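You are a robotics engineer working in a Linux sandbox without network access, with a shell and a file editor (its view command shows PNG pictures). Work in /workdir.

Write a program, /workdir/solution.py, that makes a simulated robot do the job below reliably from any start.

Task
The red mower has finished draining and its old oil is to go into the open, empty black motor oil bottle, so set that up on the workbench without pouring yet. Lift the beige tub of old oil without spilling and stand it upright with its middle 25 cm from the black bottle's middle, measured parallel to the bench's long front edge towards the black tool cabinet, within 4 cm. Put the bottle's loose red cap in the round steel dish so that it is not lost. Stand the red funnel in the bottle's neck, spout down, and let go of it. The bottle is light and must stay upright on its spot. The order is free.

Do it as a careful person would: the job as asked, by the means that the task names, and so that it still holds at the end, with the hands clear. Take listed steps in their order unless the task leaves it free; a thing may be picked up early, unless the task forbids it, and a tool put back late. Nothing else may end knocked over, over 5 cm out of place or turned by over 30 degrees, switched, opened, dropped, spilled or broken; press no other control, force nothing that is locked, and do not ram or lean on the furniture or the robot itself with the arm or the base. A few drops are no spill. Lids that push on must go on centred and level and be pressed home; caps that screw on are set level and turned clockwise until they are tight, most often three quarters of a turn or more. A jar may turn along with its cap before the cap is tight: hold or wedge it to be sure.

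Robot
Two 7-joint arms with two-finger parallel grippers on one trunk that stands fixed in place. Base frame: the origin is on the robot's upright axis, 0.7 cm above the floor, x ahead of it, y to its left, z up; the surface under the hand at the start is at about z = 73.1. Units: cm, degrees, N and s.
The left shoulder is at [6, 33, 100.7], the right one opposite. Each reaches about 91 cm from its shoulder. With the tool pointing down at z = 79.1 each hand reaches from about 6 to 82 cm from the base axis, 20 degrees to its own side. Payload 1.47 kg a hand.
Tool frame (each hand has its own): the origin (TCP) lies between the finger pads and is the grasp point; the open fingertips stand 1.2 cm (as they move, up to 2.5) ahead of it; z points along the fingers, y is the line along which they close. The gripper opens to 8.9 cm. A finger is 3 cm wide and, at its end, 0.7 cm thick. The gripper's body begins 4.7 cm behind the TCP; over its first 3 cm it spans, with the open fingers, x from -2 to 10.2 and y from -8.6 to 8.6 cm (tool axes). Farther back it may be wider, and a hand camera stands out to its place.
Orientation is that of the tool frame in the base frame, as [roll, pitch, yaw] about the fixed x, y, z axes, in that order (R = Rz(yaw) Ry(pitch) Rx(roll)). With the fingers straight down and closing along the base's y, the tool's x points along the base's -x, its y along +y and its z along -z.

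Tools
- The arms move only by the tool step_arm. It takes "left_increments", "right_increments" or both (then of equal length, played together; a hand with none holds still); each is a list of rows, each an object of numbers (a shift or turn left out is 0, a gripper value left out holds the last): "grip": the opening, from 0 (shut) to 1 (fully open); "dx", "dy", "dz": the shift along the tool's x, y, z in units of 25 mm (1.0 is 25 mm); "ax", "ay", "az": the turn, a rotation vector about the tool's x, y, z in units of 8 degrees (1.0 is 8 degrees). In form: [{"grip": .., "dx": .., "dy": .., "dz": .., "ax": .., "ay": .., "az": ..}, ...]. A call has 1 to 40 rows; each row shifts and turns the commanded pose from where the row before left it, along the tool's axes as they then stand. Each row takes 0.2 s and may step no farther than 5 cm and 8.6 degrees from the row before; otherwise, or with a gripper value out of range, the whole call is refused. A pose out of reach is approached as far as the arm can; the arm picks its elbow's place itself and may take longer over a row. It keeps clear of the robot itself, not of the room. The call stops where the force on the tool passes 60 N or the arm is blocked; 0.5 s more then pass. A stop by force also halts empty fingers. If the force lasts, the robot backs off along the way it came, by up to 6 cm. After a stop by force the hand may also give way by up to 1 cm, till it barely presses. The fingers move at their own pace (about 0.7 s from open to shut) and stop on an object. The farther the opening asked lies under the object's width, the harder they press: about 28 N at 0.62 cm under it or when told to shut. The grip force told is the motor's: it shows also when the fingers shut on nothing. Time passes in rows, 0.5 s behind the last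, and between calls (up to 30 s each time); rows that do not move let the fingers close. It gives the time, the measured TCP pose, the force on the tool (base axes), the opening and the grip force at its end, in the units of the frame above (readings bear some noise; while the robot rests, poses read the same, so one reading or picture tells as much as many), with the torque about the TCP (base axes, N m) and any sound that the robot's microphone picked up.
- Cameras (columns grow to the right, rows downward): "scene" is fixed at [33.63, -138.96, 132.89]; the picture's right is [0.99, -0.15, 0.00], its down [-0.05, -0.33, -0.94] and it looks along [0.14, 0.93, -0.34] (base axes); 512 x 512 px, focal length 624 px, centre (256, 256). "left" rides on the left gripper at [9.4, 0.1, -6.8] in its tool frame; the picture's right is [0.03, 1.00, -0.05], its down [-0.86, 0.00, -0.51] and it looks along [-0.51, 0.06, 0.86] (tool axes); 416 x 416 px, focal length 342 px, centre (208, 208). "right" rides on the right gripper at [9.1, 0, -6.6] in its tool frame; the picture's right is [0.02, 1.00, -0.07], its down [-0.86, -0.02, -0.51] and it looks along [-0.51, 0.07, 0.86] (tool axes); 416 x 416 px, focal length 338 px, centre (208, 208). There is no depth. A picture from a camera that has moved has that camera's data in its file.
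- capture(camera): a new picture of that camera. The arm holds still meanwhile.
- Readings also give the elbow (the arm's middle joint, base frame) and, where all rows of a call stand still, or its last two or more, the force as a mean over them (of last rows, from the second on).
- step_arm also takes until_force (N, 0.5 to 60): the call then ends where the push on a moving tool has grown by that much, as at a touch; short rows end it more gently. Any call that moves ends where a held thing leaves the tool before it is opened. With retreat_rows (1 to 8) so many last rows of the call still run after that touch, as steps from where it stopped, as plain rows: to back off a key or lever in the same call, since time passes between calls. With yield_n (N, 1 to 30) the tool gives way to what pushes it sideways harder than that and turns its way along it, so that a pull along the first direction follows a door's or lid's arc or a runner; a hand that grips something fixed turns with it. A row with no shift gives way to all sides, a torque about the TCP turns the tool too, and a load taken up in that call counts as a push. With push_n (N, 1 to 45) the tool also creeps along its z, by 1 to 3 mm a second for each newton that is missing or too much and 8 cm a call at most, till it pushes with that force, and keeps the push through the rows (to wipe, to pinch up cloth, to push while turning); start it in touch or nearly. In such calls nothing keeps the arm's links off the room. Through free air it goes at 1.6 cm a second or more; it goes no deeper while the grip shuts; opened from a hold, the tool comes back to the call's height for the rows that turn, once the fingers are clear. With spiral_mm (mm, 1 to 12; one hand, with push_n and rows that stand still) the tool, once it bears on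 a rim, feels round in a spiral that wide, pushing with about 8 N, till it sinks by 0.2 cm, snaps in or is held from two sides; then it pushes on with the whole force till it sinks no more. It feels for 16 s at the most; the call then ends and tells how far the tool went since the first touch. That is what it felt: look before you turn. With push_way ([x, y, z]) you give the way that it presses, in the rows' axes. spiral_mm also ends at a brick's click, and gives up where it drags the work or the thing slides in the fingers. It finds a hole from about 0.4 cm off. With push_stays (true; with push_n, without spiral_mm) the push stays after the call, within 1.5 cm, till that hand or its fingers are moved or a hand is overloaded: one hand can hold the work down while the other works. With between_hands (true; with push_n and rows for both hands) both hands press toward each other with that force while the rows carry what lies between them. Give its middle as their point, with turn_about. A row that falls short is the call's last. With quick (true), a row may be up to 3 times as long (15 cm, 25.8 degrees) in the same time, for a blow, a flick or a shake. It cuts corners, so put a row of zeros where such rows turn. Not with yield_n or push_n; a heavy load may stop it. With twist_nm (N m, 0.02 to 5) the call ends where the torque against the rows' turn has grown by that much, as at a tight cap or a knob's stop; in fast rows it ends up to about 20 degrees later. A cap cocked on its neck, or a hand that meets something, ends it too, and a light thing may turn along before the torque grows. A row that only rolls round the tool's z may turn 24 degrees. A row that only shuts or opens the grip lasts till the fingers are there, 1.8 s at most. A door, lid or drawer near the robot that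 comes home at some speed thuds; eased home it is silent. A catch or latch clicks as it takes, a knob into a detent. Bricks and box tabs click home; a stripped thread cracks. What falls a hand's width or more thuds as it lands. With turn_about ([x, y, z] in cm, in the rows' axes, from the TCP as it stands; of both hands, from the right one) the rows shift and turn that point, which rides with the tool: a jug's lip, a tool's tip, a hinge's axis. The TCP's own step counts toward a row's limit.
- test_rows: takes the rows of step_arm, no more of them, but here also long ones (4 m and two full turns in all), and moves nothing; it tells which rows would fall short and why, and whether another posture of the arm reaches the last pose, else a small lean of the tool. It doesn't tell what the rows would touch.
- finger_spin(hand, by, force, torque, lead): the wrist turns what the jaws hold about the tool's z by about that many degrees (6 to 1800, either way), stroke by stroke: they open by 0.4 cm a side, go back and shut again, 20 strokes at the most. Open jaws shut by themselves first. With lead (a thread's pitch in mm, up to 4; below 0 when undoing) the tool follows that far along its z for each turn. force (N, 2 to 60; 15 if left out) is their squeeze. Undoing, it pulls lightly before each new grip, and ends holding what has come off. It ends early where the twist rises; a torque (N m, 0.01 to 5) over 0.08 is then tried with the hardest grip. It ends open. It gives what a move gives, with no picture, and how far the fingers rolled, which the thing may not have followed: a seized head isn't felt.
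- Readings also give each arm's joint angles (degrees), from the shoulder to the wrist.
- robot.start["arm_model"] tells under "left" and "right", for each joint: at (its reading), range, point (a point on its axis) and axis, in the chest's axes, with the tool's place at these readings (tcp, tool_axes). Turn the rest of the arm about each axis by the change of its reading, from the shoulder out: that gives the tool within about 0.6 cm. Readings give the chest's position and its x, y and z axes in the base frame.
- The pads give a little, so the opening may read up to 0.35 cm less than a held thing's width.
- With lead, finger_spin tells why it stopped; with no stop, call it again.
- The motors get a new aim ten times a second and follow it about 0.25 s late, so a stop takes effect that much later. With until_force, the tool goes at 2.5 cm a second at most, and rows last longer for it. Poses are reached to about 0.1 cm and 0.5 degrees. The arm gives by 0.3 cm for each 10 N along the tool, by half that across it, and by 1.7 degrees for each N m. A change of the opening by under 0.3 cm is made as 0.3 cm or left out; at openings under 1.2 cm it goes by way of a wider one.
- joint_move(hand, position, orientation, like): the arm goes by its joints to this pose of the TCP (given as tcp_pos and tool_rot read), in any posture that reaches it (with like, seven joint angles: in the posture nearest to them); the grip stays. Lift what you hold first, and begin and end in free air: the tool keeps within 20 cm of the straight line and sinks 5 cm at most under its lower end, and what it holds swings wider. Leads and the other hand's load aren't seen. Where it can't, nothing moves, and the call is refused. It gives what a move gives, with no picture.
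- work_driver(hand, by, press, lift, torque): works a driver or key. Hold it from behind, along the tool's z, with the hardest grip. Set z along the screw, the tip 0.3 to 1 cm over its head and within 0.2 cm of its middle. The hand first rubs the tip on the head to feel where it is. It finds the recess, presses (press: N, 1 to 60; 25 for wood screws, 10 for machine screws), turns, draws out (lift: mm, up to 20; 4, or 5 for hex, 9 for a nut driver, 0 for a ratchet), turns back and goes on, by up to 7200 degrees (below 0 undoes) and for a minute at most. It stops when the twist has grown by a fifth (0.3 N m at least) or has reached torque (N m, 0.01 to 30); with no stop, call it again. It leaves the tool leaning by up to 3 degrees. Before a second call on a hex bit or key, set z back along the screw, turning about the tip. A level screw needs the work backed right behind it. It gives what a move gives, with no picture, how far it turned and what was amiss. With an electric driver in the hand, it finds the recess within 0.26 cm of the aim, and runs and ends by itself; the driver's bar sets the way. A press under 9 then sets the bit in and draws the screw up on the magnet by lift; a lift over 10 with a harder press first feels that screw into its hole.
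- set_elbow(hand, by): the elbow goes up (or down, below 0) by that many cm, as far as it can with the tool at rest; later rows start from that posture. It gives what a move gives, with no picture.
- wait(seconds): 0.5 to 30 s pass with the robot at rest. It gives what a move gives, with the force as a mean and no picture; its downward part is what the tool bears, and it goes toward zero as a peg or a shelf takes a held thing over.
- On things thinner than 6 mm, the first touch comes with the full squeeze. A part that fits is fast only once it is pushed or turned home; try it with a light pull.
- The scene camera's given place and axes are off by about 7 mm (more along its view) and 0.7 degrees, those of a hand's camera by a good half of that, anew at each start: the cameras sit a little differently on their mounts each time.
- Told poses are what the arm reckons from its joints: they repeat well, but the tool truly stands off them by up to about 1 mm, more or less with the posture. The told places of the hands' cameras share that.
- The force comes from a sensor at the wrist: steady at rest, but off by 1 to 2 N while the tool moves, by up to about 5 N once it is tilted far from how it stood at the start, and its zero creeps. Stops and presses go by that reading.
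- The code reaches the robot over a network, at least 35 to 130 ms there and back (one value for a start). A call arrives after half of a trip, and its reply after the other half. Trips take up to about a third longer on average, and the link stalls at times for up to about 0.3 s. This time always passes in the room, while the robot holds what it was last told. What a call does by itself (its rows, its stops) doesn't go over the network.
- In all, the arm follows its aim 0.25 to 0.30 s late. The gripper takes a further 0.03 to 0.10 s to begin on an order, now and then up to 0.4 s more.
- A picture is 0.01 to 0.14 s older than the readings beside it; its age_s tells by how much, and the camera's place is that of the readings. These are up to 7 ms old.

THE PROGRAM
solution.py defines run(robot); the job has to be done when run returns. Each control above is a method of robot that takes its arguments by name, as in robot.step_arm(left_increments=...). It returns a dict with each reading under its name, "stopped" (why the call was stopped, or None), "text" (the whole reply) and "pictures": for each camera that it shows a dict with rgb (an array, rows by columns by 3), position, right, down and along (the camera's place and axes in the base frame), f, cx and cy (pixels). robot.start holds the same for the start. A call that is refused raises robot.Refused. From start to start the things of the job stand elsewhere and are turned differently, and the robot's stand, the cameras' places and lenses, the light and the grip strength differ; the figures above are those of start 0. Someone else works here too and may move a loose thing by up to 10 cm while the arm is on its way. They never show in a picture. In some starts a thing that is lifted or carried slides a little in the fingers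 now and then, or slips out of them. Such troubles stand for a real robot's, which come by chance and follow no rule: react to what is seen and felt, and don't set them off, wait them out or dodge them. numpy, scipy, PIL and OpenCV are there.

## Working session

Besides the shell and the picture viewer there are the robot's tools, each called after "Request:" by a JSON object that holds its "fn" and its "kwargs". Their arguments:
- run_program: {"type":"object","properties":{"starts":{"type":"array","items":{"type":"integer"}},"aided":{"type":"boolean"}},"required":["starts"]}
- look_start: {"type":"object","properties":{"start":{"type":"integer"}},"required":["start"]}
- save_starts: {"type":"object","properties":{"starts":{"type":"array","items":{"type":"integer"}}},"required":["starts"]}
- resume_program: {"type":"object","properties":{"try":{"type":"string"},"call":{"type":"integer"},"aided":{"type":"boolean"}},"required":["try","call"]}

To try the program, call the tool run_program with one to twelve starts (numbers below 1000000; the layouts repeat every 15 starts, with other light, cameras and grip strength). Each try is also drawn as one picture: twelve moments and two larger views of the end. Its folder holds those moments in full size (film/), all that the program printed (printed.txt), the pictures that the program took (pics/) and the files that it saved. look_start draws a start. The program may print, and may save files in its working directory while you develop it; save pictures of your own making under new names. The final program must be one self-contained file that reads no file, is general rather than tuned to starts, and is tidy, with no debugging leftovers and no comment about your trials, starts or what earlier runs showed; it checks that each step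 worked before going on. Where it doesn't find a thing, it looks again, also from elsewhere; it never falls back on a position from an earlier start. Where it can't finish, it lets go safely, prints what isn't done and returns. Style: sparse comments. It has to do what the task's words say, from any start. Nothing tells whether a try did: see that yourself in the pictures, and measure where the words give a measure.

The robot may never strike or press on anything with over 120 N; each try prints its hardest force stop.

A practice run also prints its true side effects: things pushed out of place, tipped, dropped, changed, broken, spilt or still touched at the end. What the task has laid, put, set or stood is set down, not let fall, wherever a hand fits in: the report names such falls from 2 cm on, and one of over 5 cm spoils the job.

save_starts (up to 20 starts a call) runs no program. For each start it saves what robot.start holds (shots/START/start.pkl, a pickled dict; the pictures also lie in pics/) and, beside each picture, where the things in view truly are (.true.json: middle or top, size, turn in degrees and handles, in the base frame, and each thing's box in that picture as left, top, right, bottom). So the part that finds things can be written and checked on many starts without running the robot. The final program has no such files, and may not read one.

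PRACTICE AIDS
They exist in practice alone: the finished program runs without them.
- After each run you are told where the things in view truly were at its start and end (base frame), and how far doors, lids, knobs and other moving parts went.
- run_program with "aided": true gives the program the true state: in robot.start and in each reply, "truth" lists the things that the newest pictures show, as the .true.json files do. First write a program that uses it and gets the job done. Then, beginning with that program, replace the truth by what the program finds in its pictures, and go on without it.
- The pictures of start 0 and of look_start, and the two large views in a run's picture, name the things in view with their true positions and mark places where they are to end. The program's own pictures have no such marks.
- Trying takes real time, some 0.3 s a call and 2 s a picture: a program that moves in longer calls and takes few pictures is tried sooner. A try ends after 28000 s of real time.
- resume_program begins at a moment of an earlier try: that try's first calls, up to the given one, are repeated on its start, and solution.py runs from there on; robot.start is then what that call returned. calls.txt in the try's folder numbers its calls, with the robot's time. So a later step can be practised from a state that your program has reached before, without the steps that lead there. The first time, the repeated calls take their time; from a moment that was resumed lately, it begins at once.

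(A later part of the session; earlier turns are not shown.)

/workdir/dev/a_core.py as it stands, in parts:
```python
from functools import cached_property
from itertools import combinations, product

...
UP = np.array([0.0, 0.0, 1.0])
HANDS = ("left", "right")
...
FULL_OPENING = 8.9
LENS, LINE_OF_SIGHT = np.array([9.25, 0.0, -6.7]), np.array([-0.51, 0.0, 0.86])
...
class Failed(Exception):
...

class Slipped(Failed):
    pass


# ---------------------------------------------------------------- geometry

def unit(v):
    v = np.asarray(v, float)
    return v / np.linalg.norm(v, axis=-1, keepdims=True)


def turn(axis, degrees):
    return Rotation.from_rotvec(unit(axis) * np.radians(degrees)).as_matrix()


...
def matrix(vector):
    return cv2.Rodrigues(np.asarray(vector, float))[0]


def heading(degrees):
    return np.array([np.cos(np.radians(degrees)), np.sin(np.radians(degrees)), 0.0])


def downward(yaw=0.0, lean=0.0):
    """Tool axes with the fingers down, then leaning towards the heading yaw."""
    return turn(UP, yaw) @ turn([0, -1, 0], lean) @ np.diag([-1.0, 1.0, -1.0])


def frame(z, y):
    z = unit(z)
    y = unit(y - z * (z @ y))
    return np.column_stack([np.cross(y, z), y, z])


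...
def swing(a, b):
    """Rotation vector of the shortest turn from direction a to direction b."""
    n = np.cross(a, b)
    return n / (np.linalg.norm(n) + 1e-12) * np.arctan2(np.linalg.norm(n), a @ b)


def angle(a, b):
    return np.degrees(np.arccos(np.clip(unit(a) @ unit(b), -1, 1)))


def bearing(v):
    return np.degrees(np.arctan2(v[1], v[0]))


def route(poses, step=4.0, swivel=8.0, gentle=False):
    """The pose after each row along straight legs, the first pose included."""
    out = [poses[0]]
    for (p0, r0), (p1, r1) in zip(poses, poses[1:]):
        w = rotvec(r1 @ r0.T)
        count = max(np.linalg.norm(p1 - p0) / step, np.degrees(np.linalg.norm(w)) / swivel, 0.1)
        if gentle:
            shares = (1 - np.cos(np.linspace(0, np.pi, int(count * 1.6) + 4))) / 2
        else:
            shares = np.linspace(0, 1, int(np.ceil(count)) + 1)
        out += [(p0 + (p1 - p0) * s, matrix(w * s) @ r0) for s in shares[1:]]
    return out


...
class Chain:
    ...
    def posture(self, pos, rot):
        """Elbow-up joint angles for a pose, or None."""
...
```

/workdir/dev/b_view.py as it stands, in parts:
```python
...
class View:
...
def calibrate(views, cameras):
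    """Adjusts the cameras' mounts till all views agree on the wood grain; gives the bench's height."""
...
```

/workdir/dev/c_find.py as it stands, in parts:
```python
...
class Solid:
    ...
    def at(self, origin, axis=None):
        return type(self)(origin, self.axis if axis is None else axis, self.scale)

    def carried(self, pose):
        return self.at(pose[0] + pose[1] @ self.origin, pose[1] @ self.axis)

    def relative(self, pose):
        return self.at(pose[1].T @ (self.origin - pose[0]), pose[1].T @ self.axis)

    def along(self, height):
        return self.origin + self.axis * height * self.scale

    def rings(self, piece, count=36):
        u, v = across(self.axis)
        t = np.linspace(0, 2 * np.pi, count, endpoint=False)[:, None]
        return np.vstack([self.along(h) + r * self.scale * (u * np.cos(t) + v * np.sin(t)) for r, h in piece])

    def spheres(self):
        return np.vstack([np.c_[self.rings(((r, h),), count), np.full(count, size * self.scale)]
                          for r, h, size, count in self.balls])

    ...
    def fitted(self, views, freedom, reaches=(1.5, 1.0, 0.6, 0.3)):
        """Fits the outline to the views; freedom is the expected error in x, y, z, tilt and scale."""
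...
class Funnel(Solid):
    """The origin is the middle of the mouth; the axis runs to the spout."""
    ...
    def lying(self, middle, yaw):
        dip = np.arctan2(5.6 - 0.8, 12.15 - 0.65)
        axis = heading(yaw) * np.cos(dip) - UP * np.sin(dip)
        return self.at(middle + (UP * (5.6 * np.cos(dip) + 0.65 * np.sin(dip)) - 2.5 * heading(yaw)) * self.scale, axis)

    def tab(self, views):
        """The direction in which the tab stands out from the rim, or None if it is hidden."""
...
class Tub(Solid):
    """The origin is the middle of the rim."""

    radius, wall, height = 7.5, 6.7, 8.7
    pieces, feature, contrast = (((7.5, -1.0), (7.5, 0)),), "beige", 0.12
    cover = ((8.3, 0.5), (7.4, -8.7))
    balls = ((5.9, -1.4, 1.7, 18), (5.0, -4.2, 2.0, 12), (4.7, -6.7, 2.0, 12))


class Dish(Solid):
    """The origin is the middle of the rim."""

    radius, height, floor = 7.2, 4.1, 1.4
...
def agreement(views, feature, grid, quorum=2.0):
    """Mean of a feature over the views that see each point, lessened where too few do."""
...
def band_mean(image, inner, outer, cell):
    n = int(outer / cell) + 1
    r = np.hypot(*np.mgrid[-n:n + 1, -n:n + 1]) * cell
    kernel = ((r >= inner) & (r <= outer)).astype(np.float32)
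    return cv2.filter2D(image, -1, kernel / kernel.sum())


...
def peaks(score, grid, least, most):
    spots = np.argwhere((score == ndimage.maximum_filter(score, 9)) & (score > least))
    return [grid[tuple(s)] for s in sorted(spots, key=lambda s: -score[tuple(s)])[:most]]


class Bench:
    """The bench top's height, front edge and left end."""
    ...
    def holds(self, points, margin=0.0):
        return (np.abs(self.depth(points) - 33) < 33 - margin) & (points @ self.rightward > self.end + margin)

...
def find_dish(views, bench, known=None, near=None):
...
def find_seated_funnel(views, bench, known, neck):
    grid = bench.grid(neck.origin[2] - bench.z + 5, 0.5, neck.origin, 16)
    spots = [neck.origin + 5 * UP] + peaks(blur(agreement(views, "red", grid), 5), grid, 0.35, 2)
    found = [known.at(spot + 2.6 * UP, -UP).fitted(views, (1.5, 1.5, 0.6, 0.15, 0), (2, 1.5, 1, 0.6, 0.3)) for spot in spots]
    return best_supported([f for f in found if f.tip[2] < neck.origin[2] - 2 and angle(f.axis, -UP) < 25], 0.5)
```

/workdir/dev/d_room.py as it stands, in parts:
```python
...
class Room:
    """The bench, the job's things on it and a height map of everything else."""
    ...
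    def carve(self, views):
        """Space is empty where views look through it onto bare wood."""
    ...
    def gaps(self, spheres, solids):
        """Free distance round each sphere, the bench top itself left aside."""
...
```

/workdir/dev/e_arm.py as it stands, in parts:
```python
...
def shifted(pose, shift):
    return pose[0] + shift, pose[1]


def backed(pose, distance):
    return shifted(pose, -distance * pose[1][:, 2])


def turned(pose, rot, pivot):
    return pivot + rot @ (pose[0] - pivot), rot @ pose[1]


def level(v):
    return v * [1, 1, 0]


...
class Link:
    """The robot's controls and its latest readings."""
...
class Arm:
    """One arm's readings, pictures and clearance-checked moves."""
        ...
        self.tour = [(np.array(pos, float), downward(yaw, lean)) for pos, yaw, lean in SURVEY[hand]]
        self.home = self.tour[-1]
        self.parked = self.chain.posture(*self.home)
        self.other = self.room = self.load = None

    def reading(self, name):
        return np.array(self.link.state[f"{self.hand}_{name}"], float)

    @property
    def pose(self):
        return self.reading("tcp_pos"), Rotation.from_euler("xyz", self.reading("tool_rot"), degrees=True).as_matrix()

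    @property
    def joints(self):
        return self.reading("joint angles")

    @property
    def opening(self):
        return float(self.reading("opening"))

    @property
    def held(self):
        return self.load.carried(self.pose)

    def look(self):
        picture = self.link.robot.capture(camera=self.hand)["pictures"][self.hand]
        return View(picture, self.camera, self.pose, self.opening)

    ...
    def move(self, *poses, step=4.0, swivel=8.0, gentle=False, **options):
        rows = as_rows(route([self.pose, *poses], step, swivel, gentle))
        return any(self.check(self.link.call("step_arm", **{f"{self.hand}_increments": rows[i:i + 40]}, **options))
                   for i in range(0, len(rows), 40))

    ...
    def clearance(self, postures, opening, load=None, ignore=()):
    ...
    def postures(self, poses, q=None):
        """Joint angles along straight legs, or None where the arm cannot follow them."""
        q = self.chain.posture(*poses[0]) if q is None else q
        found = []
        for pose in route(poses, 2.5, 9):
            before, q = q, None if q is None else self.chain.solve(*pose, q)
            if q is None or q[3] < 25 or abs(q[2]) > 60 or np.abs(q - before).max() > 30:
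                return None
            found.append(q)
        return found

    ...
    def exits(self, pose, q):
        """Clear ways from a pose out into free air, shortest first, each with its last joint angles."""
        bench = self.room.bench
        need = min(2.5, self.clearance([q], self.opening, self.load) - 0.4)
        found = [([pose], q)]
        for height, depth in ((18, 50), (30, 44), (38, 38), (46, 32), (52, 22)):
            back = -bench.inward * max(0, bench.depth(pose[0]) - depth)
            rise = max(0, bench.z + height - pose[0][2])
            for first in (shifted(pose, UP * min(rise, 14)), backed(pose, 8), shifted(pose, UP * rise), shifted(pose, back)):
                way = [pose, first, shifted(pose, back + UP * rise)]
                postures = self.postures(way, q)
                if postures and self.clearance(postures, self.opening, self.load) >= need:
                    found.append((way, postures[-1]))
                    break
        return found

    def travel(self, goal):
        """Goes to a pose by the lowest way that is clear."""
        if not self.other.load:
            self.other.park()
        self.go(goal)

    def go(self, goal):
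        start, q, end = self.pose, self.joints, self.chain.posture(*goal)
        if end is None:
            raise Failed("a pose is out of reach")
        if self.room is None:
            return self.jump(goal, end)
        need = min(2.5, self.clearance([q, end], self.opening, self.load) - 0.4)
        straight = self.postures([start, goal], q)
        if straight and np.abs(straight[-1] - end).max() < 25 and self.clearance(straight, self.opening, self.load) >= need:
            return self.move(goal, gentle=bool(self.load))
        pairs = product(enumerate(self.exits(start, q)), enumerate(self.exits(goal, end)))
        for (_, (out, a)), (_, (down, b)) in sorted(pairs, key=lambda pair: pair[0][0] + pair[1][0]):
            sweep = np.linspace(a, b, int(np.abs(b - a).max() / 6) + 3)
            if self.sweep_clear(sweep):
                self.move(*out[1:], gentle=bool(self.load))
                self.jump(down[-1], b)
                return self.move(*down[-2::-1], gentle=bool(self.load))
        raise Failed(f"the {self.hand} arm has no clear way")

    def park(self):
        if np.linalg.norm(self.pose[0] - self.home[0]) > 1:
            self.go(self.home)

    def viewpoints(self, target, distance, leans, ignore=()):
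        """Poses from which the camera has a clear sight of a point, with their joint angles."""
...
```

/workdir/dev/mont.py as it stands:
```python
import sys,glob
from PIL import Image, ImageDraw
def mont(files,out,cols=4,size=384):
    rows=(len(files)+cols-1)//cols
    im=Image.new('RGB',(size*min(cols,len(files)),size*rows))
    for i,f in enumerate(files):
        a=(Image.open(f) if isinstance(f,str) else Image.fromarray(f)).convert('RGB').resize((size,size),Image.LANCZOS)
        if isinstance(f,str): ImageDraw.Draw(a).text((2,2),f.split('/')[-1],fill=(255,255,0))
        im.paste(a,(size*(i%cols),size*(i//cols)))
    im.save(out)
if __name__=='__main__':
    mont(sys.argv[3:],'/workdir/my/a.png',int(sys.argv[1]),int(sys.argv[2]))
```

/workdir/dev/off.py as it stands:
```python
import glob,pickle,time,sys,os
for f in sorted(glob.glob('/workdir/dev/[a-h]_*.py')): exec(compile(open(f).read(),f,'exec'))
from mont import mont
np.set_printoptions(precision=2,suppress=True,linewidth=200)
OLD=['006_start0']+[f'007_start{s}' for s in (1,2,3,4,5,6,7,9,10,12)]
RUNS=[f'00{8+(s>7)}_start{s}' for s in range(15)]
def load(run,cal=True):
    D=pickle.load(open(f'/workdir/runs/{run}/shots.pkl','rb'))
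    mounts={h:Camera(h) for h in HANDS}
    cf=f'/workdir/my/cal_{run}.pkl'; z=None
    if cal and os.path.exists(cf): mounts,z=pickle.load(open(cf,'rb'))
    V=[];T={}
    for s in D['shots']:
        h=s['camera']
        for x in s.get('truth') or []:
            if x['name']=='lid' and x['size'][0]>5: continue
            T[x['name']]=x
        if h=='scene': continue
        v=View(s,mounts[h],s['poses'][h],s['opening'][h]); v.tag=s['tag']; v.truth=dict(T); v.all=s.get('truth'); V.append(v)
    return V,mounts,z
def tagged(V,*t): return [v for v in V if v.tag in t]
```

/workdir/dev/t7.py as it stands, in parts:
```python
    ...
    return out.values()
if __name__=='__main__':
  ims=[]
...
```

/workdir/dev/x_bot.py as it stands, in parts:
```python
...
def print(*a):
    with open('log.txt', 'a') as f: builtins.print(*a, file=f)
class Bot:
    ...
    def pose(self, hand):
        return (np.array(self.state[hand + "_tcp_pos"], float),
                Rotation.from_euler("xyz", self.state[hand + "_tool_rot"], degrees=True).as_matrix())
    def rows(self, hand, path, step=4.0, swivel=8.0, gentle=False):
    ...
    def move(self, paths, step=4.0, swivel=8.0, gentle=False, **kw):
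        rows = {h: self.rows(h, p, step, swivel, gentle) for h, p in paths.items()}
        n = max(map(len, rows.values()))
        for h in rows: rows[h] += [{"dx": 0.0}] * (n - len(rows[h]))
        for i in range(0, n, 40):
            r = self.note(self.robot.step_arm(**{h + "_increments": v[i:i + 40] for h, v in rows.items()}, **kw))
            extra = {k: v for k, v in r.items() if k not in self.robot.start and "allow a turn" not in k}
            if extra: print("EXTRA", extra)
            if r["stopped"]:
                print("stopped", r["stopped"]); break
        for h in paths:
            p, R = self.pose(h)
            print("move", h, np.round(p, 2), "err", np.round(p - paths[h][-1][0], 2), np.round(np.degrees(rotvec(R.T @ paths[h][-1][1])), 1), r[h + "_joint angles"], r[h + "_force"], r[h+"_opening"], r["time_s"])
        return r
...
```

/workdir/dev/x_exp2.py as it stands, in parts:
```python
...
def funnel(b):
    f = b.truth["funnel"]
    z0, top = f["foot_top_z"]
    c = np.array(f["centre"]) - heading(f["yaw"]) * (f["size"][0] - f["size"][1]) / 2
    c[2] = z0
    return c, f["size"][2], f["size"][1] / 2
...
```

```bash
cd /workdir/dev && python3 - <<'EOF'
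s=open('e_arm.py').read()
s=s.replace("""        found = [([pose], q)]
        for height, depth in ((18, 50), (30, 44), (38, 38), (46, 32), (52, 22)):
""","""        found = []
        for height, depth in ((26 if self.load else 18, 70), (30, 44), (38, 38), (46, 32), (52, 22)):
""").replace("if self.sweep_clear(sweep):","if self.clearance(sweep, self.opening, self.load) >= 3.5:")
open('e_arm.py','w').write(s)
s=open('a_core.py').read()
s=s.replace("""        count = max(np.linalg.norm(p1 - p0) / step, np.degrees(np.linalg.norm(w)) / swivel, 0.1)
        if gentle:
""","""        count = max(np.linalg.norm(p1 - p0) / step, np.degrees(np.linalg.norm(w)) / swivel)
        if count < 1e-4:
            continue
        if gentle:
""").replace('''class Slipped(Failed):
    pass


''','')
open('a_core.py','w').write(s)
s=open('c_find.py').read()
s=s.replace('''    def relative(self, pose):''','''    def turned(self, rot, pivot):
        return self.at(pivot + rot @ (self.origin - pivot), rot @ self.axis)

    def relative(self, pose):''').replace('''    def rings(self, piece, count=36):''','''    @property
    def middle(self):
        return self.origin

    @property
    def bottom(self):
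        return min(self.rings(piece)[:, 2].min() for piece in self.pieces)

    def rings(self, piece, count=36):''').replace('''    @property
    def tip(self):''','''    @property
    def middle(self):
        return self.along(3.0)

    @property
    def tip(self):''')
open('c_find.py','w').write(s)
EOF
cat > f_job.py <<'EOF'


# ---------------------------------------------------------------- the job

FINDERS = {"bottle": find_neck, "funnel": find_funnel, "cap": find_cap, "dish": find_dish, "tub": find_tub}
TUB_DISTANCE = 25.0
STANDOFF = 8.0

Grasp = namedtuple("Grasp", "arm pose opening widths then", defaults=(None,))


def apart(a, b):
    return np.linalg.norm(level(a - b))


class Job:
    def __init__(self, robot):
        link = Link(robot)
        self.arms = left, right = [Arm(link, hand) for hand in HANDS]
        left.other, right.other = right, left
        self.bench = self.room = self.tab = None
        self.known = {}
        self.setbacks, self.chance = 0, np.random.default_rng(0)

    def choose(self, options, rate, **limits):
        """After setbacks the preferences are shuffled a little, so that another plan gets its turn."""
        doubt = 0.4 * min(self.setbacks, 4)
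        return choose([(penalty + doubt * self.chance.random(), plan) for penalty, plan in options], rate, **limits)

    # ------------------------------------------------------------ looking

    def look_round(self):
        views = []
        for arm in self.arms:
            for pose in () if arm.load else arm.tour:
                with suppress(Failed):
                    arm.travel(pose)
                    arm.grip(FULL_OPENING)
                    views.append(arm.look())
        return views

    def look_at(self, target, name, distance=42.0, leans=(-18, 0, 12)):
        """Yields pictures of a point, each from another side."""
        options = [(arm, *option) for arm in self.arms if not arm.load
                   for option in arm.viewpoints(target, distance, leans, [name])]
        while options:
            arm, pose, _ = options.pop(np.argmin([np.abs(q - a.joints).max() + apart(p[0], a.pose[0]) * 3
                                                  for a, p, q in options]))
            try:
                arm.travel(pose)
            except Failed:
                options = options[::2][1:]
                continue
            arm.grip(FULL_OPENING)
            yield arm.look()
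            options = [o for o in options if angle(o[1][1] @ LINE_OF_SIGHT, pose[1] @ LINE_OF_SIGHT) > 28]

    def note(self, name, thing):
        self.known[name] = self.room.things[name] = thing
        return thing

    def survey(self):
        views = self.look_round()
        self.bench = Bench(views, calibrate(views, {arm.hand: arm.camera for arm in self.arms}))
        self.room = Room(self.bench)
        self.take_stock(views)
        self.room.carve(views)
        for arm in self.arms:
            arm.room = self.room
        for depth, side in product((35, 15, 48), (0, 25, -25)):
            if len(self.known) == len(FINDERS):
                return
            spot = (self.bench.front + depth) * self.bench.inward + side * self.bench.rightward + (self.bench.z + 8) * UP
            views += islice(self.look_at(spot, None, 46), 2)
            self.take_stock(views)
            self.room.carve(views[-2:])

    def take_stock(self, views):
        for name, find in FINDERS.items():
            thing = self.known.get(name) or find(views, self.bench)
            if thing:
                self.note(name, thing)

    def locate(self, name):
        """Finds a thing anew: first round its last place, then all over the bench."""
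        known, views, found = self.known.get(name), [], None
        for view in islice(self.look_at(known.middle, name), 4) if known else ():
            views = views[-1:] + [view]
            found = len(views) > 1 and FINDERS[name](views, self.bench, known, known.middle)
            if found:
                break
        if not found:
            views = self.look_round()
            found = FINDERS[name](views, self.bench, known)
        if not found:
            raise Failed(f"the {name} was not found")
        if name == "funnel":
            self.tab = found.tab(views)
        return self.note(name, found)

    # ------------------------------------------------------------ handling

    def pick(self, name, plan):
        """Takes hold of a thing, once a look from just before the grasp shows it where the plan has it."""
        for _ in range(5):
            thing = self.locate(name)
            grasp = plan(thing)
            if grasp is None:
                raise Failed(f"there is no room to handle the {name}")
            arm = grasp.arm
            arm.grip(grasp.opening)
            arm.travel(backed(grasp.pose, STANDOFF))
            now = thing.fitted([arm.look()], (0.5, 0.5, 0.02, 0.05 * (thing.axis[2] < 0.9), 0))
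            if now.support > 0.6 and apart(now.origin, thing.origin) < 0.7 and angle(now.axis, thing.axis) < 6:
                break
        else:
            raise Failed(f"the {name} does not stay where it is seen")
        pose = shifted(turned(grasp.pose, matrix(swing(thing.axis, now.axis)), thing.origin), now.origin - thing.origin)
        if not arm.move(pose, step=0.5, until_force=6):
            arm.grip(0)
            if grasp.widths[0] < arm.opening < grasp.widths[1]:
                arm.load = now.relative(arm.pose)
                del self.room.things[name]
                return grasp
        arm.grip(grasp.opening)
        arm.move(backed(pose, STANDOFF), step=2)
        raise Failed(f"the grasp at the {name} missed")

    def carry(self, arm, goal, lifts, ignore=()):
        """Takes the load to above a goal for the TCP, as low as it can and round what is in the way."""
        start, span = arm.pose, level(goal - arm.pose[0])
        sideways = np.cross(UP, span) / (np.linalg.norm(span) + 1e-6)
        options = []
        for lift, share, offset in product(lifts, (0.1, 0.5, 0.9), (0, -4, 4, -8, 8, -14, 14, -22, 22)):
            corner = share * span + offset * sideways
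            detour = np.linalg.norm(corner) + np.linalg.norm(span - corner) - np.linalg.norm(span)
            if offset or share == 0.5:
                stops = [0 * span, corner, span] if offset else [0 * span, span]
                options.append((0.04 * detour + 0.4 * (lift - lifts[0]), [shifted(start, s + lift * UP) for s in stops]))

        def rate(way):
            return arm.margin(way, arm.opening, arm.load, ignore, arm.joints)

        enough = min(3.0, rate([start, shifted(start, lifts[0] * UP)]),
                     arm.margin([shifted(start, span + lifts[-1] * UP)], arm.opening, arm.load, ignore))
        way, _ = choose(options, lambda way: rate([start] + way), max(enough, 1.0), min(enough - 0.2, 0.4))
        if way is None:
            raise Failed("there is no clear way for the load")
        arm.move(*way, step=2, gentle=True)

    def set_down(self, arm, drop, force):
        """Lowers the load by about that much, till it is felt to stand."""
        goal = shifted(arm.pose, -drop * UP)
        for _ in range(3):
            if not arm.move(shifted(goal, -0.6 * UP), step=0.3, until_force=force) or arm.pose[0][2] < goal[0][2] + 2:
                break

    def release(self, arm, name, opening, standoff=STANDOFF):
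        self.note(name, arm.held)
        arm.load = None
        arm.grip(opening)
        arm.move(backed(arm.pose, standoff), step=1.5)

    def let_go(self, name):
        """Puts whatever a hand still holds down on a free spot, and notes where a lost thing may have gone."""
        for arm in self.arms:
            if arm.load:
                with suppress(Failed):
                    self.put_aside(arm, name)
                arm.load = None
        if name in self.known and name not in self.room.things:
            hand = max(self.arms, key=lambda arm: np.linalg.norm(arm.pose[0] - arm.home[0]) * (arm.opening < 1))
            self.known[name] = self.known[name].at(level(hand.pose[0]) + (self.bench.z + 2) * UP, UP)

    def put_aside(self, arm, name):
        drop = arm.held.bottom - self.bench.z
        spots = [np.array([x, y, 0.0]) for x, y in product(range(-24, 25, 6), repeat=2)]
        spot, _ = choose([(0.05 * np.linalg.norm(s), s) for s in spots if self.bench.holds(arm.held.middle + s, 8)],
                         lambda s: arm.margin([arm.pose, shifted(arm.pose, s), shifted(arm.pose, s - drop * UP)],
                                              arm.opening, arm.load, q=arm.joints), least=-1)
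        if spot is not None:
            arm.move(shifted(arm.pose, spot), shifted(arm.pose, spot - max(drop - 4, 0) * UP), step=2, gentle=True)
        self.set_down(arm, arm.held.bottom - self.bench.z, 10 if name == "tub" else 3)
        self.release(arm, name, arm.opening + 2.5)

    # ------------------------------------------------------------ the cap

    def cap_grasp(self, cap):
        grip = level(cap.origin) + (cap.bottom + 2.8) * UP
        to_dish = level(self.known["dish"].origin - grip) + Dish.floor * UP
        yaws = range(0, 360, 20) if abs(cap.axis[2]) > 0.7 else bearing(cap.axis) + np.arange(0, 360, 90)
        options = [(0.03 * abs(lean) + 0.01 * apart(grip + to_dish, arm.chain.shoulder),
                    Grasp(arm, (grip + 0.015 * abs(lean) * UP, downward(yaw, lean)), 6.5, (1.6, 4.6)))
                   for arm, yaw, lean in product(self.arms, yaws, (0, 20, -20))]

        def rate(grasp):
            ends = grasp.pose, shifted(grasp.pose, to_dish)
            if not grasp.arm.postures(ends):
                return -np.inf
            return min(grasp.arm.margin([backed(pose, STANDOFF + 4), pose], grasp.opening, ignore=ignore)
                       for pose, ignore in zip(ends, (["cap"], ["cap", "dish"])))

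        return self.choose(options, rate)[0]

    def stow_cap(self):
        dish = self.locate("dish")
        arm = self.pick("cap", self.cap_grasp).arm
        gap = apart(dish.origin, arm.held.origin)
        with suppress(Failed if arm.load else ()):
            pass
        if gap > 16:
            self.carry(arm, arm.pose[0] + (dish.origin - arm.held.origin) * (1 - 13 / gap), (3.0, 6.0, 12.0))
        for _ in range(3):
            lift = max(0, dish.origin[2] + 1.5 - arm.held.bottom)
            self.carry(arm, arm.pose[0] + dish.origin - arm.held.origin, (lift, lift + 6), ["dish"])
            now = find_dish([arm.look()], self.bench, dish, dish.origin)
            if not now or apart(now.origin, dish.origin) > 1.5:
                dish = self.locate("dish")
            if apart(dish.origin, arm.held.origin) < 2:
                self.set_down(arm, arm.held.bottom - self.bench.z - Dish.floor * dish.scale, 3)
                return self.release(arm, "cap", arm.opening + 1.5, 12)
        raise Failed("the dish does not stay where it is seen")

    def cap_stowed(self):
        dish = self.known["dish"]
        views = list(islice(self.look_at(dish.origin, "dish", 36, (-18, 0)), 2))
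        dish = self.note("dish", find_dish(views, self.bench, dish, dish.origin) or dish)
        grid = self.bench.grid(Dish.floor + 1.5, 0.4, dish.origin, 8)
        red = band_mean(agreement(views, "red", grid), 0, 1.0, 0.4) * (np.linalg.norm(level(grid - dish.origin), axis=-1) < 5)
        for spot in peaks(red, grid, 0.6, 1):
            return bool(self.note("cap", self.known["cap"].at(spot)))
        return False

    # ------------------------------------------------------------ the funnel

    def funnel_grasp(self, funnel):
        return (funnel.axis[2] < 0.3 and self.rim_grasp(funnel)) or self.spout_grasp(funnel)

    def rest_spots(self, funnel):
        """Roomy places to lay the funnel down, each with a penalty."""
        grid = self.bench.grid(3.0, 3.0).reshape(-1, 3)
        grid = grid[self.bench.holds(grid, 13) & (grid[:, 0] < 62) & (np.abs(grid[:, 1]) < 48)]
        room = self.room.gaps(np.c_[grid, np.zeros(len(grid))], self.room.solids(["funnel"]))
        penalty = (0.2 * np.maximum(15 - np.minimum(room, self.bench.depth(grid) - 3), 0)
                   + 0.03 * np.linalg.norm(level(grid - funnel.middle), axis=1))
        spots = []
        for i in np.argsort(penalty):
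            if len(spots) < 5 and all(apart(grid[i], spot) > 7 for _, spot in spots):
                spots.append((penalty[i] - penalty.min(), grid[i]))
        return spots

    def spout_grasp(self, funnel):
        """A hold on the spout, with the way on which the funnel is then laid on its side, mouth free."""
        standing = funnel.axis[2] > 0.9
        grips = []
        if standing:
            for yaw in range(0, 360, 20):
                rot = downward(yaw, 52)
                off = 90 if self.tab is None else angle(self.tab, heading(yaw))
                grips.append((0.015 * max(0, abs(off - 85) - 30), (funnel.along(9.9) - 0.8 * rot[:, 2], rot)))
        else:
            for flip, lean in product((0, 180), (0, 20)):
                rot = downward(bearing(funnel.axis) + flip, lean if flip else -lean)
                grips.append((0.02 * lean, (funnel.along(9.0) - 1.3 * rot[:, 2], rot)))

        def way(pose, spot, twist):
            poses = [pose]
            for share in np.linspace(0, 1, 5):
                rot = turn(UP, twist * share) @ turn(pose[1][:, 1], 104 * standing * share)
                moved = funnel.turned(rot, funnel.middle)
                poses.append(shifted(turned(pose, rot, funnel.middle),
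                                     share * level(spot - funnel.middle) + (self.bench.z + 3 - moved.bottom) * UP))
            return poses

        def rate(plan):
            arm, pose, spot, twist, margin = plan
            poses, load = way(pose, spot, twist), funnel.relative(pose)
            down = shifted(poses[-1], -2.5 * UP)
            margin = min(margin, arm.margin([down, backed(down, STANDOFF)], 4.5, ignore=["funnel"]))
            if margin > 0:
                margin = min(margin, arm.margin(poses[1:] + [down], 1.7, load, ["funnel"]) + 0.7)
            if margin > 0:
                laid = funnel.lying(level(spot) + self.bench.z * UP, bearing(load.carried(down).axis))
                margin = min(margin, choose(self.rim_options(laid, None, (0,)), lambda g: self.rim_margin(laid, g))[1])
            return margin

        spots, options = self.rest_spots(funnel), []
        for arm, (penalty, pose) in product(self.arms, grips):
            margin = min(3.0, arm.margin([backed(pose, STANDOFF), pose], 5.0, ignore=["funnel"]))
            if margin > 0.4:
                penalty += 3 - margin + 0.02 * max(0, apart(pose[0], arm.chain.shoulder) - 50)
                options += [(penalty + far + 0.006 * abs(twist), (arm, pose, spot, twist, 3.0))
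                            for (far, spot), twist in product(spots, (0, -45, 45, -90, 90, -150, 150))]
        plan, _ = self.choose(sorted(options, key=lambda option: option[0])[:300], rate)
        return plan and Grasp(*plan[:2], 5.0, (0.9, 2.6), way(*plan[1:4])[1:])

    def rim_options(self, funnel, tab, angles=(0, -20, 20, -40, 40, -60, 60)):
        """Pinches of the funnel's wall at the rim, round from its highest point."""
        top = unit(UP + [1e-3, 0, 0] - funnel.axis * funnel.axis[2])
        slope = np.radians(Funnel.slope)
        for arm, round_by, flip in product(self.arms, angles, (1, -1)):
            out = turn(funnel.axis, round_by) @ top
            if tab is None or angle(out, tab) > 38:
                rot = frame(np.cos(slope) * funnel.axis - np.sin(slope) * out, flip * out)
                pose = funnel.along(0.3) + (Funnel.radius * funnel.scale - 0.1) * out + 0.3 * rot[:, 2], rot
                yield 0.02 * abs(round_by), Grasp(arm, pose, 3.6, (0.25, 1.5))

    def uprighting(self, pose, funnel):
        """The way on which a held funnel is lifted and turned spout down."""
        poses = [pose]
        for share in np.linspace(0, 1, 4):
            rot = matrix(swing(funnel.axis, -UP) * share)
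            rise = funnel.bottom + 3 - funnel.turned(rot, funnel.middle).bottom
            poses.append(shifted(turned(pose, rot, funnel.middle), rise * UP))
        return poses

    def rim_margin(self, funnel, grasp):
        arm, load = grasp.arm, funnel.relative(grasp.pose)
        margin = arm.margin([backed(grasp.pose, STANDOFF), grasp.pose], grasp.opening, ignore=["funnel"])
        return min(margin, arm.margin(self.uprighting(grasp.pose, funnel)[1:], 1.0, load, ["funnel"]) + 1) if margin > 0 else margin

    def rim_grasp(self, funnel):
        options = list(self.rim_options(funnel, self.tab))
        at_neck = {}

        def rate(grasp):
            load = funnel.relative(grasp.pose)
            key = grasp.arm.hand, load.origin[1] > 0
            if key not in at_neck:
                at_neck[key] = self.over_neck(grasp.arm, load)[1]
            return min(at_neck[key], self.rim_margin(funnel, grasp))

        return self.choose(options, rate)[0]

    def aimed(self, pose, load, height):
        """The pose near this one that holds the funnel upright, its tip that high over the bottle's mouth."""
        rot = matrix(swing(pose[1] @ load.axis, -UP)) @ pose[1]
        return self.known["bottle"].origin + height * UP - rot @ load.tip, rot

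    def over_neck(self, arm, load):
        """The best pose from which to lower the funnel into the neck, and its clearance."""
        def rate(pose):
            seated = shifted(pose, -10 * UP)
            return arm.margin([shifted(pose, 3 * UP), seated, backed(seated, STANDOFF)], 3.0, ignore=["funnel", "bottle"])

        upright = self.aimed(arm.pose, load, 0)
        return self.choose([(0.004 * abs(twist), self.aimed(turned(upright, turn(UP, twist), upright[0]), load, 5.0))
                            for twist in range(-180, 180, 20)], rate, enough=5.0)

    def sight_funnel(self, arm, views):
        """Measures how the funnel sits in the hand."""
        now = arm.held.fitted(views, (0.7, 0.7, 0.7, 0.15, 0), (2, 1.5, 1, 0.6, 0.3))
        if now.support < 0.55:
            raise Failed("the funnel does not sit right in the fingers")
        arm.load = now.relative(arm.pose)

    def line_up(self, arm):
        """Brings the held funnel's tip over the neck; gives the arms that have both in sight."""
        for _ in range(3):
            self.sight_funnel(arm, [arm.look()])
            pose, _ = self.over_neck(arm, arm.load)
            if pose is None:
                raise Failed("there is no room over the bottle")
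            arm.travel(pose)
            neck = self.known["bottle"]
            side = list(islice(self.look_at(neck.origin + 2 * UP, "bottle", 32, (18, 32)), 1))
            views = [arm.look()] + side
            self.sight_funnel(arm, views)
            now = neck.fitted(views, (0.4, 0.4, 0.03, 0, 0), (0.6, 0.3, 0.2))
            if now.support < 0.5 or apart(now.origin, neck.origin) > 0.7:
                arm.move(shifted(arm.pose, 4 * UP))
                arm.go(shifted(arm.pose, 22 * unit(level(arm.home[0] - neck.origin))))
                self.locate("bottle")
                continue
            self.note("bottle", now)
            return [arm] + [arm.other] * len(side)
        raise Failed("the bottle does not stay where it is seen")

    def insert(self, arm, eyes):
        mouth = self.known["bottle"].origin
        for _ in range(4):
            arm.move(self.aimed(arm.pose, arm.load, 2.6), step=1.5)
            self.sight_funnel(arm, [eye.look() for eye in eyes])
            arm.move(self.aimed(arm.pose, arm.load, 2.2), step=1)
            if arm.move(self.aimed(arm.pose, arm.load, -0.2), step=0.25, until_force=2.5):
                continue
            self.sight_funnel(arm, [eye.look() for eye in eyes])
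            if apart(arm.held.tip, mouth) > 0.9:
                arm.move(shifted(arm.pose, 3 * UP), step=1)
                continue
            for _ in range(3):
                arm.move(self.aimed(arm.pose, arm.load, -5.6), step=0.25, until_force=2.5)
                if mouth[2] - arm.held.tip[2] > 3.7:
                    return self.release(arm, "funnel", 3.0)
        arm.move(shifted(arm.pose, (mouth[2] + 5 - arm.held.tip[2]) * UP), step=1.5)
        raise Failed("the spout does not go into the neck")

    def seat_funnel(self):
        self.locate("bottle")
        for _ in range(3):
            grasp = self.pick("funnel", self.funnel_grasp)
            arm = grasp.arm
            if not grasp.then:
                arm.move(*self.uprighting(arm.pose, arm.held)[1:], step=1.5, swivel=5)
                return self.insert(arm, self.line_up(arm))
            arm.move(*grasp.then, step=2, swivel=6)
            self.set_down(arm, 3.0, 3)
            self.release(arm, "funnel", 4.5)
        raise Failed("the funnel's rim cannot be reached")

    def funnel_seated(self):
        neck, views = self.known["bottle"], []
        for view in islice(self.look_at(neck.origin + 4 * UP, "funnel", 36, (10, 25)), 3):
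            views.append(view)
            found = len(views) > 1 and find_seated_funnel(views, self.bench, self.known["funnel"], neck)
            if found and apart(found.along(7.0), neck.origin) < 2.5:
                return bool(self.note("funnel", found))
        if "funnel" in self.room.things:
            self.known["funnel"] = self.known["funnel"].at(level(neck.origin) + self.bench.z * UP, UP)
        return False

    # ------------------------------------------------------------ the tub

    def tub_goal(self, tub):
        """The asked place, given up by a little where something stands too near."""
        goal = level(self.known["bottle"].origin) + TUB_DISTANCE * self.bench.rightward + tub.origin[2] * UP
        options = [(0.0, goal)] + [(0.4 * far, goal + far * heading(yaw)) for far in (1.2, 2.4) for yaw in range(0, 360, 45)]
        solids = self.room.solids(["tub"])
        return choose(options, lambda spot: self.room.gaps(tub.at(spot).spheres(), solids).min(), 1.5, -np.inf)[0]

    def tub_grasp(self, tub):
        to_goal = self.tub_goal(tub) - tub.origin
        options = []
        for arm, side, flip, lean in product(self.arms, range(0, 360, 20), (90, -90), (0, -12, 12, -24, 24)):
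            pose = backed((tub.origin + Tub.wall * tub.scale * heading(side), downward(side + flip, lean)), 0.025 * abs(lean) - 1.1)
            reach = max(apart(pose[0] + shift, arm.chain.shoulder) for shift in (0, to_goal))
            if reach < 88:
                options.append((0.05 * abs(lean) + 0.04 * max(0, reach - 66), Grasp(arm, pose, 3.6, (0.2, 1.4))))

        def rate(grasp):
            ends = grasp.pose, shifted(grasp.pose, to_goal)
            if not grasp.arm.postures([shifted(pose, 4 * UP) for pose in ends]):
                return -np.inf
            return min(grasp.arm.margin([backed(pose, STANDOFF), pose], grasp.opening, ignore=["tub"]) for pose in ends)

        return self.choose(options, rate)[0]

    def place_tub(self):
        arm = self.pick("tub", self.tub_grasp).arm
        tub, start = arm.held, arm.pose[0]
        self.carry(arm, start + self.tub_goal(tub) - tub.origin, (3.5, 7.0))
        self.set_down(arm, arm.pose[0][2] - start[2], 9)
        self.release(arm, "tub", 3.6)

    def tub_placed(self):
        return apart(self.locate("tub").origin, self.known["bottle"].origin + TUB_DISTANCE * self.bench.rightward) < 3

    # ------------------------------------------------------------ all of it

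    def work(self):
        """Does each step till a look shows it done; gives what is left undone."""
        steps = (("cap", self.stow_cap, self.cap_stowed, "the cap is not in the dish"),
                 ("funnel", self.seat_funnel, self.funnel_seated, "the funnel does not stand in the bottle"),
                 ("tub", self.place_tub, self.tub_placed, "the tub does not stand at its place"))
        undone = []
        for name, act, done, complaint in steps:
            for self.setbacks in range(5):
                try:
                    act()
                    if done():
                        break
                    raise Failed("it did not stay")
                except Failed as failure:
                    reason = failure
                    print(name, failure)
                    self.let_go(name)
            else:
                undone.append(f"{complaint}: {reason}")
        return undone


def run(robot):
    job = Job(robot)
    try:
        job.survey()
        undone = job.work()
    except Failed as failure:
        undone = [f"nothing is set up: {failure}"]
    for arm in job.arms:
        with suppress(Failed):
            arm.park()
    for line in undone:
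        print("Not done:", line)
EOF
python3 - <<'EOF'
s=open('/workdir/dev/f_job.py').read()
s=s.replace("""        with suppress(Failed if arm.load else ()):
            pass
""","")
open('/workdir/dev/f_job.py','w').write(s)
s=open('/workdir/dev/a_core.py').read()
s=s.replace("from functools import cached_property\nfrom itertools import combinations, product","from collections import namedtuple\nfrom contextlib import suppress\nfrom functools import cached_property\nfrom itertools import combinations, islice, product")
open('/workdir/dev/a_core.py','w').write(s)
s=open('/workdir/dev/c_find.py').read()
s=s.replace('''    balls = ((5.9, -1.4, 1.7, 18), (5.0, -4.2, 2.0, 12), (4.7, -6.7, 2.0, 12))
''','''    balls = ((5.9, -1.4, 1.7, 18), (5.0, -4.2, 2.0, 12), (4.7, -6.7, 2.0, 12))

    @property
    def bottom(self):
        return self.along(-self.height)[2]
''')
open('/workdir/dev/c_find.py','w').write(s)
EOF
cat > t15.py <<'EOF'
from t7 import *
class Fake:
    class Refused(Exception): pass
    def __init__(s,start): s.start=dict(start)
def mkjob(run):
    V,m,z=load(run); S=tagged(V,'survey')
    J=Job(Fake(pickle.load(open(f'/workdir/runs/{run}/shots.pkl','rb'))['start']))
    J.bench=Bench(S,z); J.room=Room(J.bench); J.take_stock(S); J.room.carve(S)
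    for a in J.arms: a.room=J.room; put(a,a.home)
    J.tab=J.known['funnel'].tab(S)
    return J,S
def put(a,pose):
    st=a.link.state; st[a.hand+'_tcp_pos']=pose[0]; st[a.hand+'_tool_rot']=Rotation.from_matrix(pose[1]).as_euler('xyz',degrees=True); st[a.hand+'_joint angles']=a.chain.posture(*pose)
def desc(g): return g and '%s yaw%d lean%d'%(g.arm.hand[0],bearing(-matrix(swing(g.pose[1][:,2],-UP))@g.pose[1][:,0]),angle(g.pose[1][:,2],-UP))
if __name__=='__main__':
  oc=Job.choose; last=[0]
  def ch(s,*a,**k):
      r=oc(s,*a,**k); last[0]=r[1]; return r
  Job.choose=ch
  for run in [RUNS[int(i)] for i in sys.argv[1:]] or RUNS:
    J,S=mkjob(run); out=[run[9:],'tab err %d'%angle(J.tab,heading(S[-1].truth['funnel']['yaw']))]
    for n,f in (('cap',J.cap_grasp),('funnel',J.funnel_grasp),('funnel',J.funnel_grasp),('tub',J.tub_grasp)):
        t=time.process_time(); g=f(J.known[n]); out.append('| %s m%.1f %.1fs'%(desc(g),last[0],time.process_time()-t))
        F=J.known['funnel']
        if n=='funnel' and g and g.then:
            l=F.relative(g.pose).carried(g.then[-1]); out.append('to %s hd %d'%(np.round(l.middle-F.middle)[:2],bearing(l.axis))); J.note(n,F.lying(level(l.middle)+J.bench.z*UP,bearing(l.axis))); J.tab=None
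        elif n=='funnel': J.note(n,F.at(J.known['bottle'].origin+7.5*UP,-UP))
    print(*out)
EOF
python3 t15.py
```

```text
0 tab err 0 | l yaw40 lean0 m3.0 0.0s | r yaw-140 lean52 m2.9 0.3s to [3. 1.] hd -139 | r yaw130 lean31 m3.0 0.2s | r yaw50 lean0 m3.0 0.1s
1 tab err 0 | r yaw19 lean0 m3.0 0.3s | r yaw-100 lean52 m3.0 0.3s to [6. 1.] hd -54 | r yaw-144 lean31 m3.0 0.2s | r yaw50 lean0 m3.0 0.1s
2 tab err 0 | l yaw19 lean0 m3.0 0.0s | r yaw160 lean52 m3.0 0.3s to [12.  8.] hd 160 | r yaw-110 lean31 m3.0 0.3s | r yaw89 lean0 m3.0 0.1s
3 tab err 0 | l yaw59 lean0 m3.0 0.1s | r yaw119 lean52 m3.0 0.3s to [-2. -1.] hd 120 | r yaw-150 lean31 m3.0 0.3s | r yaw89 lean0 m3.0 0.1s
4 tab err 1 | l yaw19 lean0 m3.0 0.0s | r yaw140 lean51 m3.0 0.3s to [ 6. -7.] hd 140 | r yaw-130 lean31 m3.0 0.1s | r yaw-69 lean0 m3.0 0.1s
5 tab err 0 | l yaw40 lean0 m3.0 0.0s | r yaw80 lean51 m3.0 0.8s to [ -6. -21.] hd 79 | r yaw169 lean31 m3.0 0.3s | r yaw50 lean0 m3.0 0.0s
6 tab err 0 | l yaw59 lean19 m3.0 0.6s | r yaw140 lean51 m3.0 0.2s to [ 1. -1.] hd 140 | r yaw-130 lean31 m3.0 0.3s | r yaw-109 lean0 m3.0 0.0s
7 tab err 1 | l yaw40 lean0 m3.0 0.0s | r yaw100 lean52 m3.0 0.2s to [10. -1.] hd 99 | r yaw-170 lean31 m3.0 0.3s | r yaw109 lean0 m3.0 0.1s
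8 tab err 2 | l yaw59 lean19 m3.0 0.6s | r yaw100 lean52 m2.8 0.3s to [ 1. -0.] hd 99 | r yaw-170 lean31 m3.0 0.3s | r yaw50 lean0 m3.0 0.1s
9 tab err 0 | l yaw100 lean0 m3.0 0.1s | r yaw-140 lean52 m3.0 1.2s to [11.  4.] hd 69 | r yaw159 lean31 m3.0 0.3s | r yaw50 lean0 m3.0 0.0s
10 tab err 0 | l yaw40 lean0 m3.0 0.0s | r yaw-100 lean52 m3.0 0.4s to [-7. -1.] hd -100 | r yaw170 lean31 m3.0 0.2s | r yaw50 lean11 m2.5 1.4s
11 tab err 1 | l yaw40 lean0 m3.0 0.0s | r yaw160 lean52 m3.0 0.2s to [1. 1.] hd 160 | l yaw69 lean31 m3.0 0.1s | r yaw-109 lean0 m3.0 0.0s
12 tab err 1 | l yaw19 lean19 m3.0 0.5s | r yaw-80 lean51 m3.0 0.5s to [ 13. -12.] hd -80 | r yaw-169 lean31 m3.0 0.2s | r yaw50 lean0 m2.2 1.1s
13 tab err 0 | l yaw59 lean0 m3.0 0.1s | r yaw-120 lean52 m3.0 0.3s to [13.  3.] hd -120 | r yaw150 lean31 m3.0 0.2s | r yaw89 lean0 m3.0 0.1s
14 tab err 1 | l yaw19 lean0 m3.0 0.0s | r yaw100 lean52 m3.0 0.3s to [-2.  7.] hd 100 | r yaw-170 lean31 m3.0 0.3s | r yaw-90 lean24 m3.0 1.4s
```

```bash
cd /workdir && cat > dev/z_log.py <<'EOF'


# ---- practice-only logging
import pickle as _pk, builtins as _b, time as _t, traceback as _tb
_L = dict(shots=[], truth={}, n=0, depth=0, time=0, tag="")
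np.set_printoptions(precision=2, suppress=True, linewidth=200)
def _log(*a):
    with open("log.txt", "a") as f: _b.print("%3d %5.1f " % (_L["n"], _L["time"]) + " " * _L["depth"], *a, file=f)
def _truth(r):
    t = r.get("truth")
    if isinstance(t, dict): t = t["things"]
    for x in t or []:
        if x["name"] == "lid" and max(x["size"]) > 5.2: continue
        _L["truth"][x["name"]] = x
    return t
def _show(x):
    if isinstance(x, Solid): return "%s(%s %s k%.2f s%.2f)" % (type(x).__name__, x.origin, x.axis, x.scale, x.support)
    if isinstance(x, Grasp): return "Grasp(%s %s z%s then=%s)" % (x.arm.hand, x.pose[0], x.pose[1][:, 2], bool(x.then))
    if isinstance(x, Arm): return x.hand + (" holds " + _show(x.held) + (" tip %s" % x.held.tip if isinstance(x.load, Funnel) else "") if x.load else "")
    if isinstance(x, (str, bool, int, type(None), np.bool_)): return str(x)
    if isinstance(x, float): return "%.2f" % x
    if isinstance(x, np.ndarray) and x.size <= 3: return str(x)
    return "."
_call = Link.call
def _call2(self, control, **kw):
    try: r = _call(self, control, **kw)
    except Failed as e:
        _log("REFUSED", control, e); raise
    _L["n"] += 1; _L["time"] = r["time_s"]
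    h = kw.get("hand") or ("left" if "left_increments" in kw else "right")
    extra = {k: v for k, v in r.items() if k not in self.robot.start and "allow a turn" not in k and "stopped" not in k}
    rows = kw.get(h + "_increments", [])
    _log("~", control[:5], h[0], rows[0] if len(rows) == 1 and "grip" in rows[0] else len(rows), r[h + "_tcp_pos"], "F", r[h + "_force"], "o", r[h + "_opening"], "q", np.round(r[h + "_joint angles"]).astype(int).tolist(), ("STOP " + r["stopped"][:90]) if r["stopped"] else "", str(extra)[:200] if extra else "")
    return r
Link.call = _call2
def _look(self):
    r = self.link.robot.capture(camera=self.hand); _L["n"] += 1
    pic = dict(r["pictures"][self.hand], camera=self.hand, tag=_L["tag"], truth=_truth(r), poses={self.hand: self.pose}, opening={self.hand: self.opening}, n=_L["n"])
    _L["shots"].append(pic); _log("~ look", self.hand[0], "#%d" % (len(_L["shots"]) - 1))
    return View(r["pictures"][self.hand], self.camera, self.pose, self.opening)
Arm.look = _look
_NAMES = dict(funnel="funnel", cap="lid", tub="plastic tub", dish="steel parts dish", bottle="motor oil bottle")
def _wrap(name, fn):
    def inner(self, *a, **k):
        quiet = name in ("note", "sight_funnel")
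        if not quiet: _log(">", name, *map(_show, a))
        _L["depth"] += 1; old = _L["tag"]; _L["tag"] = old if old == "survey" else name; t = _t.process_time()
        try: r = fn(self, *a, **k)
        except Failed as e:
            if not getattr(e, "told", 0): _log("FAILED", name, e)
            e.told = 1; raise
        finally: _L["depth"] -= 1; _L["tag"] = old
        x = _L["truth"].get(_NAMES.get(a[0])) if name == "note" else _L["truth"].get("funnel") if name == "sight_funnel" else None
        if r is not None and name != "locate" and _show(r) != "." or quiet:
            _log("<", name, _show(a[0] if name == "sight_funnel" else r), "%.1fs" % (_t.process_time() - t), ("TRUE", x["centre"], x["tilt"]) if x else "")
        return r
    return inner
for _n, _f in list(vars(Job).items()):
    if callable(_f) and not _n.startswith("_") and _n not in ("choose", "look_at", "rim_options", "rim_margin", "uprighting", "aimed", "rest_spots", "laying"):
        setattr(Job, _n, _wrap(_n, _f))
_init = Job.__init__
def _init2(self, robot):
    _init(self, robot); _L["job"] = self
Job.__init__ = _init2
_run = run
def run(robot):
    try: _run(robot)
    finally:
        j = _L["job"]
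        _pk.dump(dict(start=robot.start, shots=_L["shots"], cal=({a.hand: (a.camera.mount, a.camera.gain) for a in j.arms}, j.bench and j.bench.z)), open("shots.pkl", "wb"))
EOF
cat > dev/mk.sh <<'EOF'
#!/bin/sh
cd /workdir; cat dev/[a-h]_*.py > solution.py; [ "$1" = final ] || cat dev/z_log.py >> solution.py; python3 -c "import solution"; wc -l solution.py
EOF
chmod +x dev/mk.sh; dev/mk.sh
python3 - <<'EOF'
s=open('/workdir/dev/off.py').read()
s=s.replace("    V=[];T={}","""    if cal and 'cal' in D:
        z=D['cal'][1]
        for h in HANDS: mounts[h].mount,mounts[h].gain=D['cal'][0][h]
    V=[];T={}""")
open('/workdir/dev/off.py','w').write(s)
EOF
```

```text
1607 solution.py
```

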